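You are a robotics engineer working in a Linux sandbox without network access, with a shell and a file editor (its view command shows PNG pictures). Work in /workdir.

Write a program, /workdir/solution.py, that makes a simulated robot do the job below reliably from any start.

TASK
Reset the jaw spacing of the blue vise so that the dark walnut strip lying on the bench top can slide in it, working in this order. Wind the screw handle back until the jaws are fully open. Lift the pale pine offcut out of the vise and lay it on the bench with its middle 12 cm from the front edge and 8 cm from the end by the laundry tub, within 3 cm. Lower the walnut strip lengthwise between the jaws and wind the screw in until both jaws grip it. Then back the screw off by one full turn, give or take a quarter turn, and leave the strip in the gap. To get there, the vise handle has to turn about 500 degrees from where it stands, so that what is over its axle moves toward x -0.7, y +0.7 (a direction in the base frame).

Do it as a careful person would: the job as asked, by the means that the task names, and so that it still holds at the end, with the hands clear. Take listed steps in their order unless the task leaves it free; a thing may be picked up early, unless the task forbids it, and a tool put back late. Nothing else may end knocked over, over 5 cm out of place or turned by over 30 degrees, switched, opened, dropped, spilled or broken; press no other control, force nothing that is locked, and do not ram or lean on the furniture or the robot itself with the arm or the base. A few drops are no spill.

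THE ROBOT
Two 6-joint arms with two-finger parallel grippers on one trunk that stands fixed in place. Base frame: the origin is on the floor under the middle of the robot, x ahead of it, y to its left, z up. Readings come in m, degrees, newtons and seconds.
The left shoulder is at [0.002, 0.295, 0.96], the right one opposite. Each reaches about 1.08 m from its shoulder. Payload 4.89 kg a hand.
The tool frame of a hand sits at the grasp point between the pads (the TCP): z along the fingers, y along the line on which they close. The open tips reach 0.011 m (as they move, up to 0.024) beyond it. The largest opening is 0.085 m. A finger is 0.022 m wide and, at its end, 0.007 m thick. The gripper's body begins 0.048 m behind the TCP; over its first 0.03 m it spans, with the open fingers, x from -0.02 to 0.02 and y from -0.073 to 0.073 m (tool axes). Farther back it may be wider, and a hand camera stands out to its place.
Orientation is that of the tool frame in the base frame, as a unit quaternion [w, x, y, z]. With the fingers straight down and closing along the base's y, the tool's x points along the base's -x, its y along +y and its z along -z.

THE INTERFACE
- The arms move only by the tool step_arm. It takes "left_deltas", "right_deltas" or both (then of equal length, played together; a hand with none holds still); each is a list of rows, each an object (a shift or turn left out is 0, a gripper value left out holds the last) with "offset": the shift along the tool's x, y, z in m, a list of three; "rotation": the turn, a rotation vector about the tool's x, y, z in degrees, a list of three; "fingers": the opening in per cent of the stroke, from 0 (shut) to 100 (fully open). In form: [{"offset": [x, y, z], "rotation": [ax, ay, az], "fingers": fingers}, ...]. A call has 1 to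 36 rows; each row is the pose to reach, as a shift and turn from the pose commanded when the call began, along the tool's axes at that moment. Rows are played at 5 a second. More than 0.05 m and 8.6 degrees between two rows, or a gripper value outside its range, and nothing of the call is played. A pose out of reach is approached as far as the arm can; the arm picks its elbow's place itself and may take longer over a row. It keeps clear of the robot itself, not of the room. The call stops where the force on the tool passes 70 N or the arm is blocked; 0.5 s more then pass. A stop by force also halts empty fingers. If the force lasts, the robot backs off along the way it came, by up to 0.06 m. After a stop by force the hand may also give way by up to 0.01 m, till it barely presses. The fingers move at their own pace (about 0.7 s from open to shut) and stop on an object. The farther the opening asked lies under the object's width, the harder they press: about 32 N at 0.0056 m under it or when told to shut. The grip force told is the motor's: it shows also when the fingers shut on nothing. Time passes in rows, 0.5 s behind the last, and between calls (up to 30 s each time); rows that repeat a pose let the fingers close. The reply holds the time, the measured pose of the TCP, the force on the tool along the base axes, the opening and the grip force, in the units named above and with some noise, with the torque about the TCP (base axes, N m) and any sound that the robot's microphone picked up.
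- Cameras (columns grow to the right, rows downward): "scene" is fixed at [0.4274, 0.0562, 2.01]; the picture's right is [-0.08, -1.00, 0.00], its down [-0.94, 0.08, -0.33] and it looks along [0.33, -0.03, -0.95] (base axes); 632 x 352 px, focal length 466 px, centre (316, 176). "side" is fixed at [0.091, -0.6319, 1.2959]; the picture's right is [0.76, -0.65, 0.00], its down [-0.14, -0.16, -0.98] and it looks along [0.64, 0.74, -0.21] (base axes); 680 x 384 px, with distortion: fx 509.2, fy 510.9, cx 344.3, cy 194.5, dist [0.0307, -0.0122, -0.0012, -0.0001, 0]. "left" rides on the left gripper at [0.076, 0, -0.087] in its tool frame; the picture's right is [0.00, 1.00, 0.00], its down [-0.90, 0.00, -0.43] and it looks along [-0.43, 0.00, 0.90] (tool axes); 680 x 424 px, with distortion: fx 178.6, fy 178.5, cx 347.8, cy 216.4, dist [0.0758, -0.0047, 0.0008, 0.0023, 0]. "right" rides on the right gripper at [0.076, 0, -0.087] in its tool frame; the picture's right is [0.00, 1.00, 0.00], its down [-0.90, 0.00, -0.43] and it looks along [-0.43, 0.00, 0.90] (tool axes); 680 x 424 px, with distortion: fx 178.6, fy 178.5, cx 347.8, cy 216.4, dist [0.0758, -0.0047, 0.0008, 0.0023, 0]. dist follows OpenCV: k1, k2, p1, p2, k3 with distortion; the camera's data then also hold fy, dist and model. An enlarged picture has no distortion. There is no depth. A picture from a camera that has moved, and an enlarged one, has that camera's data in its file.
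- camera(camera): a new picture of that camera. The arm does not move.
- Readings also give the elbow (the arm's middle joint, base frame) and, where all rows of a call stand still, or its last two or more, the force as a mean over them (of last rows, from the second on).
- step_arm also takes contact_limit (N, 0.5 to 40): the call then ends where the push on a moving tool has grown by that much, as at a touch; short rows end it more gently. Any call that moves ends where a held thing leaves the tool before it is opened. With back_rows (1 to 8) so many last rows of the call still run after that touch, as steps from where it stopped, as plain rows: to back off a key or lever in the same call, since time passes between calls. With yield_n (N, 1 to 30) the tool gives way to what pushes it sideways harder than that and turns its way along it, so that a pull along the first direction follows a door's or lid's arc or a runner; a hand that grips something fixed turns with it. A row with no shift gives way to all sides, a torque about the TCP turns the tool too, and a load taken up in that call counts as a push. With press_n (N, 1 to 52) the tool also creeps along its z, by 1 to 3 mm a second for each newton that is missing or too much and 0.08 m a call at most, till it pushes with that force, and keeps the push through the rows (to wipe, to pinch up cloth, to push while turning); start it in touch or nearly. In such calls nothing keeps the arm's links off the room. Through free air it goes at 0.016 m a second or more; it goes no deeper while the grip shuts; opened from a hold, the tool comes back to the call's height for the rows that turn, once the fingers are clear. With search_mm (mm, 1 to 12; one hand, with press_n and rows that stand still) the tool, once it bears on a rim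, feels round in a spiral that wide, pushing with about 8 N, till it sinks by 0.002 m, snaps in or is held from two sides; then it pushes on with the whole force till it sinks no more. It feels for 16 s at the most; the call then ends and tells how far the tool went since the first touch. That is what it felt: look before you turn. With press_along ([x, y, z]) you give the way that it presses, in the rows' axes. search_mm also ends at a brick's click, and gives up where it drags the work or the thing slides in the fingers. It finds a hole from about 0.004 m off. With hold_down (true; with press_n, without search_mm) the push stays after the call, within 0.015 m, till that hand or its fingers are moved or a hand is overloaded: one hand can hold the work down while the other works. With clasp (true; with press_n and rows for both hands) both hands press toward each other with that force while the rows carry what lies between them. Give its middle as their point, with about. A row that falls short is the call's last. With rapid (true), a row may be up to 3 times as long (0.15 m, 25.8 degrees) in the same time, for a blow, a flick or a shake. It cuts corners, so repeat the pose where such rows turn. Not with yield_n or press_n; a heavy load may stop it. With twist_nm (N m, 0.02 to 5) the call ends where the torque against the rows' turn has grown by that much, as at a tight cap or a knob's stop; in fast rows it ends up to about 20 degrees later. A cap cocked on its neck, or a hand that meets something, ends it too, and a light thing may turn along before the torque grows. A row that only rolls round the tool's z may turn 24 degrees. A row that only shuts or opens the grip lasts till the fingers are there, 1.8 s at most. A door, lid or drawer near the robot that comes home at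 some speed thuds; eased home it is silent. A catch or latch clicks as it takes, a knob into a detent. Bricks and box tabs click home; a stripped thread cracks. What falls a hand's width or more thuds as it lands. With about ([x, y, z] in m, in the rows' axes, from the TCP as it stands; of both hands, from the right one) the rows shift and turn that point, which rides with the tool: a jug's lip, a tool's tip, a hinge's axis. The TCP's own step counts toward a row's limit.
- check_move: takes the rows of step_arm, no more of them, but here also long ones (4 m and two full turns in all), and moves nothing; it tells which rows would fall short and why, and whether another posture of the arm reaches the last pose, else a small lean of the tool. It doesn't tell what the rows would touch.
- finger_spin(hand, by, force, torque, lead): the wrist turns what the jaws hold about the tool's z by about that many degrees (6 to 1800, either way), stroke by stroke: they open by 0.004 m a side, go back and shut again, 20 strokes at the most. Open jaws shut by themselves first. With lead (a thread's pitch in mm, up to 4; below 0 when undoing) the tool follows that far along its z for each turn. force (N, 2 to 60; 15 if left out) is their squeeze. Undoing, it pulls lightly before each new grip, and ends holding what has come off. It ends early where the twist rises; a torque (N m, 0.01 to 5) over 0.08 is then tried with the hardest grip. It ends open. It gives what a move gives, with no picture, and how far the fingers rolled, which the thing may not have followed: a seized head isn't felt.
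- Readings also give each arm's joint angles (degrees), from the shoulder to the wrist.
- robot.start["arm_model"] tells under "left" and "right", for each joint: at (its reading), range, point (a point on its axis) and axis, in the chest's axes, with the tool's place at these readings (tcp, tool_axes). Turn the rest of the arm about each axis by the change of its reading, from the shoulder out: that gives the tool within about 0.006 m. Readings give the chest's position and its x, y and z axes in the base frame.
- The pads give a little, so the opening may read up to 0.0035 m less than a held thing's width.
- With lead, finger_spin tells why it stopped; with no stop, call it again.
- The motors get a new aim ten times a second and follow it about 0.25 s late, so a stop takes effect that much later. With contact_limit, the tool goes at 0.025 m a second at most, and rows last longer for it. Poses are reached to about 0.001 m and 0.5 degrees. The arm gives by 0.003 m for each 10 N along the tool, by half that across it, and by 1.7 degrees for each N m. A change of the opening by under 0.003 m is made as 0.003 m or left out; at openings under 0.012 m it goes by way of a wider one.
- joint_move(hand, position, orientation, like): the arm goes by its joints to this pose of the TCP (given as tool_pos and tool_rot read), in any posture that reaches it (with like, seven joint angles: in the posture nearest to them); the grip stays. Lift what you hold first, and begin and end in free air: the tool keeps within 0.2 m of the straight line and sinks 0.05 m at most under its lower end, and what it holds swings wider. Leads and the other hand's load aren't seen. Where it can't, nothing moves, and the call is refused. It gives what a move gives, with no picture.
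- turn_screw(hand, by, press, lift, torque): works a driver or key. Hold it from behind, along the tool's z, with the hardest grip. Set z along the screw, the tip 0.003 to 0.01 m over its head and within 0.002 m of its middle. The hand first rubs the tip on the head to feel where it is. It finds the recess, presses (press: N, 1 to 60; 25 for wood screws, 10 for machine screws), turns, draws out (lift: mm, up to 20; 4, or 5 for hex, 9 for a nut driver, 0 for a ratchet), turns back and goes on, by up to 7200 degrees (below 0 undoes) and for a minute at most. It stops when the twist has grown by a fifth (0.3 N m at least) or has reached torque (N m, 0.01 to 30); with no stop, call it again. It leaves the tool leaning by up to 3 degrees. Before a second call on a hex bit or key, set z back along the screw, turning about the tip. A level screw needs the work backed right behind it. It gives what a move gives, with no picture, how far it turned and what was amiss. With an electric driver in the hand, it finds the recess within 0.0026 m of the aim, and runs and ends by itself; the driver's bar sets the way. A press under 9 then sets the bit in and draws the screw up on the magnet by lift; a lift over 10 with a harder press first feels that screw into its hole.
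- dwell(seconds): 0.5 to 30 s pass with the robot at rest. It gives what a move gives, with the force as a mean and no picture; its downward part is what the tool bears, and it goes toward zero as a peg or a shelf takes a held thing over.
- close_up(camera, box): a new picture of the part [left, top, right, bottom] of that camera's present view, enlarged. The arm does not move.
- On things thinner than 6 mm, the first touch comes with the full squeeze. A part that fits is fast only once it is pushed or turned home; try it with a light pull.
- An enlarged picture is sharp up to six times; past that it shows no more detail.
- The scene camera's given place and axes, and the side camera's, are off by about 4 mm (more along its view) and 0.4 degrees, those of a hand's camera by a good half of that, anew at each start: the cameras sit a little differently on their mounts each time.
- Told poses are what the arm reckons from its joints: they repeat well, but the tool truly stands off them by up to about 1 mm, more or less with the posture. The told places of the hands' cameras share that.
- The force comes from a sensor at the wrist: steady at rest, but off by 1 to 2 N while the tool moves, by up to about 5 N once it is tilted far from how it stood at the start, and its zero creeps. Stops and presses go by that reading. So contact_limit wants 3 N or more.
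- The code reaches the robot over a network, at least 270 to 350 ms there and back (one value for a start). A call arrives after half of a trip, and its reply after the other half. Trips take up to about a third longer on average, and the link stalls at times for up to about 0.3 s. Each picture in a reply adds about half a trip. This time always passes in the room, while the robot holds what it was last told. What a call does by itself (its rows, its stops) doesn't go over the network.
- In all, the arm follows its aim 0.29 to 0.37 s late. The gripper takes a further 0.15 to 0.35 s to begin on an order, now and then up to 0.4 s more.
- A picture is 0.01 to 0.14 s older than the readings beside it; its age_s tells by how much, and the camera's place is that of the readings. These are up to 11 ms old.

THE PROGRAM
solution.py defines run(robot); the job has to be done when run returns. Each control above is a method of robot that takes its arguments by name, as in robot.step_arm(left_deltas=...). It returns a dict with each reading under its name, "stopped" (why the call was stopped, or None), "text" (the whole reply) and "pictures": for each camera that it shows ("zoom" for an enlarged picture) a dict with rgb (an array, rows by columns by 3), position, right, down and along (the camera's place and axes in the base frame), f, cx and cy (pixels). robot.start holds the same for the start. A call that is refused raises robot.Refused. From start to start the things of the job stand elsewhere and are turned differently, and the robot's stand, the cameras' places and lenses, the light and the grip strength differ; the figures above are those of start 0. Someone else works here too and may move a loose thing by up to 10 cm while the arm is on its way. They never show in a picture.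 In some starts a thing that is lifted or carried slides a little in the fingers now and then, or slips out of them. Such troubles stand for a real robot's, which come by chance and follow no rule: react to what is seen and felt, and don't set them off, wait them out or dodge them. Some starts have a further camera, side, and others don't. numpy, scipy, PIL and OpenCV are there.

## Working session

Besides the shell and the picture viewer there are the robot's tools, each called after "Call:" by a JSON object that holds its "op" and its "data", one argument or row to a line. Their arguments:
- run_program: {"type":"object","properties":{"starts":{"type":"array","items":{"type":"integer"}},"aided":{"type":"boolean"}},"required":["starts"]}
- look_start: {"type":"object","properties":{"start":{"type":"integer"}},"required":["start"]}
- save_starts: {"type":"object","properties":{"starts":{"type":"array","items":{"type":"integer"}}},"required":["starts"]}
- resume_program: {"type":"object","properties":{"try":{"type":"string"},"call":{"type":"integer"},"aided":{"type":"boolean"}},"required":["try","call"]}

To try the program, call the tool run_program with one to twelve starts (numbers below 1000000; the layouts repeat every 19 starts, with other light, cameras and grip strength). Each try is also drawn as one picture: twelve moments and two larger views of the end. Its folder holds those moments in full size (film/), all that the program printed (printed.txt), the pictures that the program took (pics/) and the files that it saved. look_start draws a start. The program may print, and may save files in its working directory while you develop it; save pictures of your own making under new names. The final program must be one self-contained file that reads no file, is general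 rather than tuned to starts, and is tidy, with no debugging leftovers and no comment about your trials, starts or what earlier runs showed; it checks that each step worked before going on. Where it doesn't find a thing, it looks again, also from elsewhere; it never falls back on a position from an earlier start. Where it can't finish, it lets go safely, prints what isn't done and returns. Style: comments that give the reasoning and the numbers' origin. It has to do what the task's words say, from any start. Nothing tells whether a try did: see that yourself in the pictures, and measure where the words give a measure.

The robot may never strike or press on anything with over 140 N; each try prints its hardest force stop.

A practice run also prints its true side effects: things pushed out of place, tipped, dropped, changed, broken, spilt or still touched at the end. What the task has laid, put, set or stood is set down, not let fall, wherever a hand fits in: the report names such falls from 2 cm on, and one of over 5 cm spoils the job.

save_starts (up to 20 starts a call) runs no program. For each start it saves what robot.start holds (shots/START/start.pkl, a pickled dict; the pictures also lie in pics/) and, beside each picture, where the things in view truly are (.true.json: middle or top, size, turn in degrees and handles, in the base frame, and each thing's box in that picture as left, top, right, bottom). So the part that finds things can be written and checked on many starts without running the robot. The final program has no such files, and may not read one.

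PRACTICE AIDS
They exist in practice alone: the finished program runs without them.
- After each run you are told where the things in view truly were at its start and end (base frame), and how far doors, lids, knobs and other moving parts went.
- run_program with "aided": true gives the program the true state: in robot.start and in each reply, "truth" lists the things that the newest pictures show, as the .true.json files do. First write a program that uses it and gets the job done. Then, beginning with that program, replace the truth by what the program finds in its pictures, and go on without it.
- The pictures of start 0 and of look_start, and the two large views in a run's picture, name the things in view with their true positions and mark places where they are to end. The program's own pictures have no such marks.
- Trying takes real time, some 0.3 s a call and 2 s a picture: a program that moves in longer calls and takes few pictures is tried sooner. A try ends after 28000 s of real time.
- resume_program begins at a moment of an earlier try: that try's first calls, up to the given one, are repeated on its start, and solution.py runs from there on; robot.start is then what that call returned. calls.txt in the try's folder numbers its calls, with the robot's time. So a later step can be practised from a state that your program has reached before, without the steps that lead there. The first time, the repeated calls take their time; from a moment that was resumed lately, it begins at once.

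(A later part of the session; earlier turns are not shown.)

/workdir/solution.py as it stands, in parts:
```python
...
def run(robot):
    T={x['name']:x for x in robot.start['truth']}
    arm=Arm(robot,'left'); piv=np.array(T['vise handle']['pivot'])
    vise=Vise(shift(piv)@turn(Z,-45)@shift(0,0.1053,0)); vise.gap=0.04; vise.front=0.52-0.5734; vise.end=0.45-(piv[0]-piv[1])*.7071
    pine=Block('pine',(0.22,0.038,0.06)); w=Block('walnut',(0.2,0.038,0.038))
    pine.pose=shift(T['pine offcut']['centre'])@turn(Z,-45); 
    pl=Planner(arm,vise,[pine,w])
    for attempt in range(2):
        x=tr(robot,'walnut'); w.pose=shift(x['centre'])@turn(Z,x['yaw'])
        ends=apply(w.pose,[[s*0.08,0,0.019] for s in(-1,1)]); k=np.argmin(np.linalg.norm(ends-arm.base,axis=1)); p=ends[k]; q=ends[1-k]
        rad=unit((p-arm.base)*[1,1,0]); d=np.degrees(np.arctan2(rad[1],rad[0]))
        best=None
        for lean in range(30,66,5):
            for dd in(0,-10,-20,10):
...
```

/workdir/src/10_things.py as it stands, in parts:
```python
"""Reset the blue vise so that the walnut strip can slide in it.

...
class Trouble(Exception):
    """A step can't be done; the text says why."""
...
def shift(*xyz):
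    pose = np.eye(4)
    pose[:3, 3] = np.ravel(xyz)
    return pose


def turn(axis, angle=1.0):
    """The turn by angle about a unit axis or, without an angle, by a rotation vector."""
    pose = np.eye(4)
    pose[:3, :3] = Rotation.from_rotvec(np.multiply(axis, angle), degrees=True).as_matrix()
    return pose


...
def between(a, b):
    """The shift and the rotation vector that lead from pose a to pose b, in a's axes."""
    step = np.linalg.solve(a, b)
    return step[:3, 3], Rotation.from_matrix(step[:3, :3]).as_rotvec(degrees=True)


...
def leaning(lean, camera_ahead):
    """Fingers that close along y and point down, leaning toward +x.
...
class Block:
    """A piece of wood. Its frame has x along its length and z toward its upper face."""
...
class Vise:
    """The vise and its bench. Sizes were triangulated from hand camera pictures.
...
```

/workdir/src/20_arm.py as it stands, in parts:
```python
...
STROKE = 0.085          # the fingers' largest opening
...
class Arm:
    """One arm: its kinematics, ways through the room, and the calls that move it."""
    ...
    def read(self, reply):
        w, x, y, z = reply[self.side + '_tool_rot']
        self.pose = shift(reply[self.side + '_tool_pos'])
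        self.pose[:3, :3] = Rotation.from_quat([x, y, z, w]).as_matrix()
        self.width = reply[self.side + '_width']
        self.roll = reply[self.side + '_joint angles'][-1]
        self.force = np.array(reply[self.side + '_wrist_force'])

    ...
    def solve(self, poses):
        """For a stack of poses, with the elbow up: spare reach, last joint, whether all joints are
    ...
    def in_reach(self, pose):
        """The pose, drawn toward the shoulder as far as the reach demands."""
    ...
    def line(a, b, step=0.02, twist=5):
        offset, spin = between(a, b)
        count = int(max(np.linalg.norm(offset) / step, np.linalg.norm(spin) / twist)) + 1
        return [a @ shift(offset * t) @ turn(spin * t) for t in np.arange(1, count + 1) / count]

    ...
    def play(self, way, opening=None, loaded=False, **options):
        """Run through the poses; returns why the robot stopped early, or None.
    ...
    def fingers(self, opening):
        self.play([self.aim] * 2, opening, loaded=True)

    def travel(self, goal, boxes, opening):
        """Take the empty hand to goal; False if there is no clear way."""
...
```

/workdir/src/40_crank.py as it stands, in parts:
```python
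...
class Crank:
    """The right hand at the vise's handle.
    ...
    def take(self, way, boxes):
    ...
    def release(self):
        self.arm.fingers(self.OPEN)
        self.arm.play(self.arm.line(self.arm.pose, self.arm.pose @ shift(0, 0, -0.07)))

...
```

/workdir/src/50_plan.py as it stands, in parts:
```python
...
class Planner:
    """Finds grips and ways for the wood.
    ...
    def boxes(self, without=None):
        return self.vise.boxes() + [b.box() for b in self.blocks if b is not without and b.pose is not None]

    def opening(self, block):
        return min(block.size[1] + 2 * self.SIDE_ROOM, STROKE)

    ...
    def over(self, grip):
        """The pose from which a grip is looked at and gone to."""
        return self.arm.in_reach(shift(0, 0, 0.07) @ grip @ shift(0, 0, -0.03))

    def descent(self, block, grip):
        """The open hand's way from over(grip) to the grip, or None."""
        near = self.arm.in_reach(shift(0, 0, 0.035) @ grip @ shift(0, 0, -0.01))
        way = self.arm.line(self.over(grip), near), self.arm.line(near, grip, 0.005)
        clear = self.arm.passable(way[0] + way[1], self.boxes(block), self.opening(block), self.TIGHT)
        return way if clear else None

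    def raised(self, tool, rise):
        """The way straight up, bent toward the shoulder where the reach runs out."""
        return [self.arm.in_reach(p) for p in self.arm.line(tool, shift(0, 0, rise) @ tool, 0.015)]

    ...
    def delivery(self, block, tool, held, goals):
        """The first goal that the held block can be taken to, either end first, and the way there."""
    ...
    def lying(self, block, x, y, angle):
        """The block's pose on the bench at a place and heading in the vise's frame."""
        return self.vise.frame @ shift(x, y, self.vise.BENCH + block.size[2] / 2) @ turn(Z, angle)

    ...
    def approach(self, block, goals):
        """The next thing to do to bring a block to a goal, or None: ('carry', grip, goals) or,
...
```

```bash
cd /workdir; df -h /workdir | tail -1; cat > src/60_job.py <<'E'

# ---------------------------------------------------------------- the job

class Job:
    def __init__(self, robot):
        self.robot = robot
        self.left, self.right = Arm(robot, 'left'), Arm(robot, 'right')
        self.home = {arm: arm.pose for arm in (self.left, self.right)}
        self.eyes = Eyes(robot, self.left, self.right)
        self.pine = Block('pine offcut', (0.22, 0.038, 0.06))
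        self.walnut = Block('walnut strip', (0.2, 0.038, 0.038))
        self.vise = self.crank = self.plan = None
        self.load = None            # the block in the left hand
        self.clamped_at = None      # the handle's angle when the jaws gripped the strip

    def view_from(self, arm, pose):
        """A picture from a tool pose in the vise's frame, or None if the hand can't get there."""
        if arm.travel(arm.in_reach(self.vise.frame @ pose), self.plan.boxes(), STROKE):
            return self.eyes.look(arm)
        return None

    def survey(self):
        eyes = self.eyes
        self.vise = eyes.find_vise()
        self.crank = Crank(self.right, self.vise)
        self.plan = Planner(self.left, self.vise, [self.pine, self.walnut])
        for block in self.plan.blocks:
            eyes.find(block, [eyes.look('scene')])
        front = shift(0, -0.29, 0.05) @ turn(X, -90)
        self.view_from(self.left, shift(-0.16, 0.02, 0.2) @ turn(Z, 70) @ leaning(20, False))
        self.view_from(self.right, shift(0.03, 0, 0) @ front @ turn(Z, 0))
        self.view_from(self.right, shift(0, 0, -0.02) @ front @ turn(Z, 90))
        self.view_from(self.right, shift(-0.03, 0, 0) @ front @ turn(Z, 180))
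        self.view_from(self.left, shift(-0.08, -0.024, 0.17) @ leaning(30, True))
        self.view_from(self.left, shift(-0.05, -0.024, 0.17) @ leaning(35, False))

    def wind(self, by):
        """Take the knob and turn it by that angle or until it is blocked, which is then told."""
        goal = self.vise.angle + by
        for _ in range(4):
            outcome = 'lost'
            if self.crank.take(np.sign(goal - self.vise.angle), self.plan.boxes()):
                outcome = self.crank.wind(goal)
            print('wind', outcome, self.vise.angle, self.right.width)
            self.crank.release()
            self.eyes.look(self.right)
            if outcome != 'lost':
                return outcome == 'blocked'
        raise Trouble('the right hand does not keep hold of the handle')

    def open_vise(self):
        self.wind(1500)
        self.view_from(self.right, shift(0, -0.29, 0.03) @ turn(X, -90) @ turn(Z, 90))

    def locate(self, block):
        if not self.eyes.find(block, [self.eyes.look(self.left), self.eyes.look('scene')]):
            raise Trouble(f'the {block.name} is nowhere to be seen')

    def holding(self, block):
        return abs(self.left.width - block.size[1]) < 0.006

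    def arrive(self, block, tool, opening):
        """Bring the hand over a tool pose on the block, and look whether the block still lies as it
        did. Returns the small shift that it is now seen to have, or None after a larger one."""
        before = block.pose
        if not self.left.travel(self.plan.over(tool), self.plan.boxes(), opening):
            raise Trouble(f'the left hand has no clear way to the {block.name}')
        self.locate(block)
        return self.shifted(block, before)

    @staticmethod
    def shifted(block, before):
        offset, spin = between(before, block.pose)
        print('shifted', np.round(offset, 4), np.round(spin, 1))
        return block.pose @ np.linalg.inv(before) if np.linalg.norm(offset) < 0.012 and np.linalg.norm(spin) < 5 else None

    def pick(self, block, grip):
        arm, plan = self.left, self.plan
        change = self.arrive(block, grip, plan.opening(block))
        if change is None:
            return False
        grip = change @ grip
        way = plan.descent(block, grip)
        if way is None:
            return False
        arm.play(way[0])
        before = block.pose
        self.locate(block)
        change = self.shifted(block, before)
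        if change is not None:
            stop = arm.play(arm.line(arm.pose, change @ grip, 0.005), contact_limit=4)
            if not stop:
                arm.fingers(0)
                print('gripped', arm.width)
                if self.holding(block):
                    self.load = block
                    return True
        self.withdraw(block)
        return False

    def withdraw(self, block):
        arm = self.left
        arm.fingers(self.plan.opening(block))
        self.load = None
        arm.play(self.plan.raised(arm.pose, 0.035) + [])
        arm.play(arm.line(arm.pose, self.plan.over(arm.pose)))

    def in_hand(self, block, held):
        """The block's pose in the tool frame as the hand camera now sees it, or None if it is gone."""
        view = self.eyes.look(self.left)
        if not self.holding(block):
            print('LOST', self.left.width)
            return None
        new = self.eyes.in_hand(block, view, held)
        print('in hand', self.left.width, *[np.round(v, 4) for v in between(held, new)])
        return new

    def put(self, block, goals):
        arm, plan = self.left, self.plan
        held = np.linalg.solve(arm.pose, block.pose)
        goal, (up, _) = plan.delivery(block, arm.pose, held, goals)
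        print('up', arm.play(up))
        for _ in range(4):
            held = self.in_hand(block, held)
            if held is None:
                break
            if np.linalg.norm((arm.pose @ held - goal)[:2, 3]) > 0.003:
                found = plan.delivery(block, arm.pose, held, goals)
                if found is None:
                    raise Trouble('no delivery')
                goal, (up, across) = found
                print('across', arm.play(up + across))
                continue
            end = goal @ np.linalg.inv(held)
            stop = arm.play(arm.line(arm.pose, shift(0, 0, -0.008) @ end, 0.005), contact_limit=4)
            print('down', stop, np.round(arm.pose[:3, 3] - end[:3, 3], 4))
            held = self.in_hand(block, held)
            break
        self.withdraw(block)

    def draw_in(self, block, way):
        arm = self.left
        change = self.arrive(block, way[0], 0)
        if change is None:
            return
        way = [arm.in_reach(change @ pose) for pose in way]
        arm.play(arm.line(arm.pose, shift(0, 0, 0.015) @ way[0]))
        if arm.play(arm.line(arm.pose, shift(0, 0, -0.008) @ way[0], 0.003), contact_limit=3):
            level = shift(0, 0, arm.pose[2, 3] - way[0][2, 3])
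            arm.play([arm.pose] * 3 + [level @ pose for pose in way[::int(len(way) / 17) + 1]], press_n=6, press_along=(-arm.pose[2, :3]).tolist())
        arm.play(self.plan.raised(arm.pose, 0.07))

    def bring(self, block, goals, arrived):
        for _ in range(8):
            self.locate(block)
            if arrived():
                return
            step = self.plan.approach(block, goals)
            if step is None:
                raise Trouble(f'the {block.name} lies where the hand can not take it')
            kind, how, where = step
            print(block.name, kind, where is goals)
            if kind == 'swing':
                self.draw_in(block, how)
            elif self.pick(block, how):
                self.put(block, where)
        raise Trouble(f'the {block.name} did not get to its place')

    def lay_pine(self):
        vise, pine = self.vise, self.pine
        goals = [self.plan.lying(pine, vise.end + 0.08, vise.front + 0.12, 120)]
        self.bring(pine, goals, lambda: np.linalg.norm((pine.pose - goals[0])[:3, 3]) < 0.015)
        self.view_from(self.left, shift(-0.08, -0.024, 0.15) @ leaning(35, True))

    def seat_walnut(self):
        vise, walnut = self.vise, self.walnut
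        goals = [vise.frame @ shift(dx, -vise.gap / 2, vise.FLOOR + walnut.size[2] / 2) for dx in (0, -0.004, -0.008, -0.012)]
        self.bring(walnut, goals, lambda: np.linalg.norm((walnut.pose - goals[0])[:3, 3]) < 0.02)
        self.eyes.look(self.right)

    def clamp(self):
        self.wind(-1000)
        self.eyes.look(self.left)

    def back_off(self):
        self.wind(360)
        self.eyes.look(self.left)
        self.eyes.look('scene')


def run(robot):
    job = Job(robot)
    try:
        for step in (job.survey, job.open_vise, job.lay_pine, job.seat_walnut, job.clamp, job.back_off):
            job.eyes.tag = step.__name__
            step()
    except Trouble as trouble:
        print('Not done:', trouble)
    finally:
        job.eyes.dump()
E
cat > dev/stub.py <<'E'

import pickle
class Eyes:
    def __init__(self, robot, left, right):
        self.robot, self.arms, self.log, self.tag = robot, (left, right), [], ''
        self.T = {x['name']: x for x in robot.start['truth']}
        for n, p in robot.start['pictures'].items(): self.note(n, p, robot.start, 'start')
    def note(self, name, p, reply, tag):
        self.log.append(dict(camera=name, tag=tag, pic={k: v for k, v in p.items() if k != 'rgb'}, sum=int(p['rgb'].astype(np.int64).sum()),
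                             truth=reply.get('truth', []), reply={k: v for k, v in reply.items() if k not in ('pictures', 'truth', 'text')}))
    def dump(self): pickle.dump(self.log, open('views.pkl', 'wb'))
    def look(self, arm):
        name = arm if isinstance(arm, str) else arm.side
        r = self.robot.camera(camera=name)
        for a in self.arms: a.read(r)
        self.note(name, r['pictures'][name], r, self.tag)
        return {x['name']: x for x in r.get('truth', [])}
    def find_vise(self):
        piv = np.array(self.T['vise handle']['pivot'])
        v = Vise(shift(piv) @ turn(Z, -45) @ shift(0, 0.1053, 0)); v.gap = 0.0401; v.angle = 720 - self.T['vise handle']['now']
        v.front = 0.52 - 0.5734; v.end = 0.45 - (piv[0] - piv[1]) * .7071
        return v
    def find(self, block, views):
        for v in views:
            x = v.get(block.name.split()[0] + ' offcut')
            if x:
                print('   truth', self.left_t(), block.name, x['centre'], x['yaw'], x['tilt'], x['size'], x.get('foot_top_z'))
                pose = shift(x['centre']) @ turn(Z, x['yaw'])
                if block.pose is not None and pose[:3, 0] @ block.pose[:3, 0] < 0: pose = pose @ turn(Z, 180)
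                block.pose = pose
                return True
        return False
    def left_t(self): return self.log[-1]['reply']['t']
    def in_hand(self, block, view, held):
        tool = self.arms[0].pose
        block.pose = tool @ held
        self.find(block, [view])
        x = view.get(block.name.split()[0] + ' offcut')
        if x and x['tilt']:
            # the sign of the tilt: the TCP stays at about the same level in the block
            c = [block.pose @ turn(Y, s * x['tilt']) for s in (-1, 1)]
            block.pose = min(c, key=lambda p: abs(np.linalg.solve(p, tool)[2, 3] - np.linalg.inv(held)[2, 3]))
        return np.linalg.solve(tool, block.pose)
E
cat src/10_things.py src/20_arm.py dev/stub.py src/40_crank.py src/50_plan.py src/60_job.py > solution.py; python3 -c "import solution"
```

```text
/dev/vda        252G  1.6G   80G   2% /
```

Call:
{"op": "run_program", "data": {
  "starts": [1],
  "aided": true
}}

```text
start 1: the program crashed; ended at 0 s after 1 calls; force stops 0; side effects: none; picture: runs/013_start1/film.png
truly, at the start (base frame, m): vise handle middle [0.813, -0.161, 0.96], turned to 499.8 degrees (shut 0.0, open 2820.0); pine offcut middle [0.887, -0.103, 1.03], turned 135.0 degrees; machine bench front top [1.86, -0.969, 0.9], turned 135.0 degrees; walnut offcut middle [1.059, 0.185, 0.919], turned 10.0 degrees
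truly, at the end (base frame, m): vise handle middle [0.813, -0.161, 0.96], turned to 499.8 degrees (shut 0.0, open 2820.0); pine offcut middle [0.887, -0.103, 1.03], turned 135.0 degrees; machine bench front top [1.86, -0.969, 0.9], turned 135.0 degrees; walnut offcut middle [1.059, 0.185, 0.919], turned 10.0 degrees
truly, parts that move: vise handle turns from 0 (shut) to 2820 (open) degrees: 499.8 at the start, 499.8 to 499.8 on the way, 499.8 at the end
Traceback (most recent call last):
  File "solution.py", line 828, in run
    step()
    ~~~~^^
  File "solution.py", line 660, in survey
    eyes.find(block, [eyes.look('scene')])
                      ~~~~~~~~~^^^^^^^^^
  File "solution.py", line 332, in look
    for a in self.arms: a.read(r)
                        ~~~~~~^^^
  File "solution.py", line 171, in read
    w, x, y, z = reply[self.side + '_tool_rot']
                 ~~~~~^^^^^^^^^^^^^^^^^^^^^^^^^
KeyError: 'left_tool_rot'
```

```bash
cd /workdir; python3 - <<'E'
s=open('dev/stub.py').read()
s=s.replace("        for a in self.arms: a.read(r)\n","        if len(self.log) < 6: print(list(r), {k: v for k, v in r['pictures'][name].items() if k != 'rgb'})\n")
s=s.replace("truth=reply.get('truth', []),","truth=reply.get('truth', []), poses=[a.pose for a in self.arms], widths=[a.width for a in self.arms],")
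s=s.replace("['reply']['t']","['reply'].get('t')")
open('dev/stub.py','w').write(s)
E
cat src/10_things.py src/20_arm.py dev/stub.py src/40_crank.py src/50_plan.py src/60_job.py > solution.py
```

```text
(no output)
```

Call:
{"op": "run_program", "data": {
  "starts": [1],
  "aided": true
}}

```text
start 1: the program ran to its end; ended at 213 s after 107 calls; force stops 0; side effects: walnut offcut is still touched; picture: runs/014_start1/film.png
truly, at the start (base frame, m): vise handle middle [0.813, -0.161, 0.96], turned to 499.8 degrees (shut 0.0, open 2820.0); pine offcut middle [0.887, -0.103, 1.03], turned 135.0 degrees; machine bench front top [1.86, -0.969, 0.9], turned 135.0 degrees; walnut offcut middle [1.059, 0.185, 0.919], turned 10.0 degrees
truly, at the end (base frame, m): vise handle middle [0.826, -0.186, 0.97], turned to 0.0 degrees (shut 0.0, open 2820.0); pine offcut middle [0.827, 0.077, 0.93], turned 75.0 degrees; machine bench front top [1.86, -0.969, 0.9], turned 135.0 degrees; walnut offcut middle [0.986, 0.144, 0.968], turned 25.0 degrees; vise jaws top [0.884, -0.106, 1.0], turned -45.0 degrees; vise jaw middle [0.888, -0.102, 0.988], slid to 0.0 (shut 0.0, open 0.047); third adjustable wrench jaw middle [1.0, 0.318, 0.907], slid to 0.0 (shut 0.0, open 0.027); second caliper slider middle [1.092, -0.093, 0.904], slid to -0.0 (shut 0.0, open 0.13); vernier caliper middle [1.125, -0.148, 0.904], turned -45.0 degrees; adjustable wrench middle [1.079, 0.37, 0.907], turned -135.0 degrees; wiping cloth middle [1.297, 0.0, 0.903], its own corners [[1.411, -0.004, 0.906], [1.304, 0.11, 0.903], [1.188, 0.005, 0.905], [1.295, -0.11, 0.903]], 100% lying open
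truly, parts that move: vise handle turns from 0 (shut) to 2820 (open) degrees: 499.8 at the start, -0 to 500.3 on the way, 0 at the end; vise jaw slides from 0 (shut) to 47 (open) mm: 8.3 at the start, -0 to 8.3 on the way, 0 at the end; second caliper slider slides from 0 (shut) to 130 (open) mm: -0 at the start, -0 to -0 on the way, -0 at the end; third adjustable wrench jaw slides from 0 (shut) to 27 (open) mm: 0 at the start, 0 to 0 on the way, 0 at the end; air filter fan turns from 0 (shut) to 360 (open) degrees: -0 at the start, -0 to -0 on the way, -0 at the end; air filter speed dial turns from 0 (shut) to 120 (open) degrees: -0 at the start, -0 to -0 on the way, -0 at the end
0.1349, -0.9747]), 'f': 483.6, 'cx': 316.0, 'cy': 176.0, 'age_s': 0.05}
   truth None walnut strip [1.059, 0.185, 0.919] 10.0 0 [0.2, 0.038, 0.038] [0.9, 0.938]
wind blocked 719.904784496048 0.0168
   truth None pine offcut [0.881, -0.109, 1.03] 135.0 0 [0.22, 0.038, 0.06] [1.0, 1.06]
pine offcut carry True
   truth None pine offcut [0.881, -0.109, 1.03] 135.0 0 [0.22, 0.038, 0.06] [1.0, 1.06]
shifted [ 0. -0.  0.] [0. 0. 0.]
   truth None pine offcut [0.881, -0.109, 1.03] 135.0 0 [0.22, 0.038, 0.06] [1.0, 1.06]
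shifted [ 0. -0.  0.] [0. 0. 0.]
gripped 0.038
up None
   truth None pine offcut [0.869, -0.101, 1.12] 135.0 0 [0.22, 0.038, 0.06] [1.089, 1.15]
in hand 0.038 [-0.0004 -0.0003  0.001 ] [ 0.0129  0.2671 -0.0457]
across None
   truth None pine offcut [0.828, 0.077, 0.975] 75.0 4 [0.22, 0.038, 0.06] [0.938, 1.012]
in hand 0.038 [ 0.0003 -0.0001 -0.0058] [ 0.2919 -3.9182 -0.2281]
down stopped in row 12 (left hand): the force on the tool changed by as much as was asked; the commanded pose now lies on the row's line, as far along as the tool got [ 0.0002 -0.0003  0.0004]
   truth None pine offcut [0.827, 0.077, 0.931] 75.0 0 [0.22, 0.038, 0.06] [0.9, 0.961]
in hand 0.038 [-0.0006  0.0003  0.001 ] [-0.0847  0.2668  0.0143]
   truth None pine offcut [0.827, 0.077, 0.93] 75.0 0 [0.22, 0.038, 0.06] [0.9, 0.96]
   truth None walnut strip [1.059, 0.185, 0.919] 10.0 0 [0.2, 0.038, 0.038] [0.9, 0.938]
walnut strip carry True
   truth None walnut strip [1.059, 0.185, 0.919] 10.0 0 [0.2, 0.038, 0.038] [0.9, 0.938]
shifted [-0. -0.  0.] [ 0.  0. -0.]
   truth None walnut strip [0.997, 0.118, 0.919] 12.0 0 [0.2, 0.038, 0.038] [0.9, 0.938]
shifted [-0.0727 -0.0552  0.    ] [0. 0. 2.]
   truth None walnut strip [0.997, 0.118, 0.919] 12.0 0 [0.2, 0.038, 0.038] [0.9, 0.938]
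walnut strip swing False
   truth None walnut strip [0.997, 0.118, 0.919] 12.0 0 [0.2, 0.038, 0.038] [0.9, 0.938]
shifted [0. 0. 0.] [0. 0. 0.]
   truth None walnut strip [0.987, 0.144, 0.919] 25.0 0 [0.2, 0.038, 0.038] [0.9, 0.938]
walnut strip carry False
   truth None walnut strip [0.987, 0.144, 0.919] 25.0 0 [0.2, 0.038, 0.038] [0.9, 0.938]
shifted [-0. -0.  0.] [ 0.  0. -0.]
   truth None walnut strip [0.987, 0.144, 0.919] 25.0 0 [0.2, 0.038, 0.038] [0.9, 0.938]
shifted [-0. -0.  0.] [ 0.  0. -0.]
gripped 0.038
up None
   truth None walnut strip [0.986, 0.144, 0.968] 25.0 0 [0.2, 0.038, 0.038] [0.948, 0.987]
in hand 0.038 [-0.0007  0.0004  0.0003] [-0.0246 -0.111  -0.0031]
Not done: no delivery
```

```bash
cd /workdir; head -c 1500 runs/014_start1/printed.txt; ls runs/014_start1 runs/014_start1/pics | head -80; cat runs/014_start1/calls.txt | cut -c1-150 | head -120
```

```text
['stopped', 'text', 'taken', 'truth', 'pictures'] {'position': array([0.6378, 0.141 , 2.0408]), 'right': array([-0.6034, -0.7974,  0.    ]), 'down': array([-0.7772,  0.5882, -0.2236]), 'along': array([ 0.1783, -0.1349, -0.9747]), 'f': 483.6, 'cx': 316.0, 'cy': 176.0, 'age_s': 0.054}
   truth None pine offcut [0.887, -0.103, 1.03] 135.0 0 [0.22, 0.038, 0.06] [1.0, 1.06]
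['stopped', 'text', 'taken', 'truth', 'pictures'] {'position': array([0.6378, 0.141 , 2.0408]), 'right': array([-0.6034, -0.7974,  0.    ]), 'down': array([-0.7772,  0.5882, -0.2236]), 'along': array([ 0.1783, -0.1349, -0.9747]), 'f': 483.6, 'cx': 316.0, 'cy': 176.0, 'age_s': 0.05}
   truth None walnut strip [1.059, 0.185, 0.919] 10.0 0 [0.2, 0.038, 0.038] [0.9, 0.938]
wind blocked 719.904784496048 0.0168
   truth None pine offcut [0.881, -0.109, 1.03] 135.0 0 [0.22, 0.038, 0.06] [1.0, 1.06]
pine offcut carry True
   truth None pine offcut [0.881, -0.109, 1.03] 135.0 0 [0.22, 0.038, 0.06] [1.0, 1.06]
shifted [ 0. -0.  0.] [0. 0. 0.]
   truth None pine offcut [0.881, -0.109, 1.03] 135.0 0 [0.22, 0.038, 0.06] [1.0, 1.06]
shifted [ 0. -0.  0.] [0. 0. 0.]
gripped 0.038
up None
   truth None pine offcut [0.869, -0.101, 1.12] 135.0 0 [0.22, 0.038, 0.06] [1.089, 1.15]
in hand 0.038 [-0.0004 -0.0003  0.001 ] [ 0.0129  0.2671 -0.0457]
across None
   truth None pine offcut [0.828, 0.077, 0.975] 75.0 4 [0.22, 0.038, 0.06] [0.938, 1.012]
in hand 0.038 [ 0.0003 -0.0001 -0.0058] [ 0.2919 -3.9182 -0.2281]
down stopped in row runs/014_start1:
calls.txt
film
film.png
pics
printed.txt
solution.py
views.pkl

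runs/014_start1/pics:
000_left.json
000_left.png
000_right.json
000_right.png
000_scene.json
000_scene.png
000_side.json
000_side.png
001_scene.json
001_scene.png
002_scene.json
002_scene.png
004_left.json
004_left.png
010_right.json
010_right.png
013_right.json
013_right.png
015_right.json
015_right.png
018_left.json
018_left.png
022_left.json
022_left.png
059_right.json
059_right.png
062_right.json
062_right.png
063_left.json
063_left.png
065_scene.json
065_scene.png
069_left.json
069_left.png
070_scene.json
070_scene.png
072_left.json
072_left.png
073_scene.json
073_scene.png
078_left.json
078_left.png
082_left.json
082_left.png
084_left.json
084_left.png
089_left.json
089_left.png
090_scene.json
090_scene.png
092_left.json
092_left.png
093_left.json
093_left.png
094_scene.json
094_scene.png
098_left.json
098_left.png
099_scene.json
099_scene.png
101_left.json
101_left.png
102_scene.json
102_scene.png
106_left.json
106_left.png
107_scene.json
107_scene.png
110_left.json
110_left.png
1 0.2 s camera
2 0.6 s camera
3 5.1 s step_arm
4 5.4 s camera
5 10.6 s step_arm
6 15.7 s step_arm
7 17.6 s step_arm
8 17.9 s camera
9 22.0 s step_arm
10 22.2 s camera
11 26.3 s step_arm
12 26.6 s camera
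13 31.5 s step_arm
14 31.7 s camera
15 36.8 s step_arm
16 38.9 s step_arm
17 39.2 s camera
18 42.4 s step_arm
19 45.7 s step_arm
20 47.6 s step_arm
21 51.4 s step_arm
22 54.9 s step_arm
23 58.5 s step_arm
24 60.1 s step_arm
25 62.8 s step_arm
26 63.9 s step_arm
27 66.4 s step_arm
28 67.5 s step_arm
29 69.4 s step_arm
30 73.0 s step_arm
31 76.5 s step_arm
32 79.7 s step_arm
33 81.6 s step_arm
34 82.7 s step_arm
35 85.2 s step_arm
36 86.3 s step_arm
37 88.2 s step_arm
38 91.8 s step_arm
39 95.1 s step_arm
40 97.0 s step_arm
41 98.1 s step_arm
42 100.2 s step_arm
43 101.9 s step_arm
44 102.2 s camera
45 106.8 s step_arm
46 107.1 s camera
47 107.6 s camera
48 108.0 s camera
49 113.6 s step_arm
50 115.7 s step_arm
51 116.0 s camera
52 116.4 s camera
53 118.0 s step_arm
54 118.3 s camera
55 118.8 s camera
56 121.6 s step_arm
57 123.5 s step_arm
58 126.0 s step_arm
59 126.3 s camera
60 131.4 s step_arm
61 133.1 s step_arm
62 133.4 s camera
63 136.8 s step_arm
64 137.1 s camera
65 139.2 s step_arm
66 140.7 s step_arm
67 142.5 s step_arm
68 142.9 s camera
69 143.4 s camera
70 147.8 s step_arm
71 148.1 s camera
72 148.5 s camera
73 149.0 s camera
74 158.3 s step_arm
75 159.4 s step_arm
76 159.7 s camera
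77 160.1 s camera
78 161.8 s step_arm
79 162.1 s camera
80 162.5 s camera
81 163.9 s step_arm
82 165.4 s step_arm
83 167.5 s step_arm
84 167.8 s camera
85 168.2 s camera
86 174.4 s step_arm
87 176.1 s step_arm
88 176.4 s camera
89 176.9 s camera
90 178.7 s step_arm
91 181.0 s step_arm
92 185.1 s step_arm
93 187.0 s step_arm
94 187.3 s camera
95 187.7 s camera
96 195.5 s step_arm
97 200.4 s step_arm
98 202.1 s step_arm
99 202.3 s camera
100 202.8 s camera
101 204.4 s step_arm
102 204.7 s camera
103 205.1 s camera
104 208.2 s step_arm
105 210.7 s step_arm
106 212.4 s step_arm
107 212.7 s camera
```

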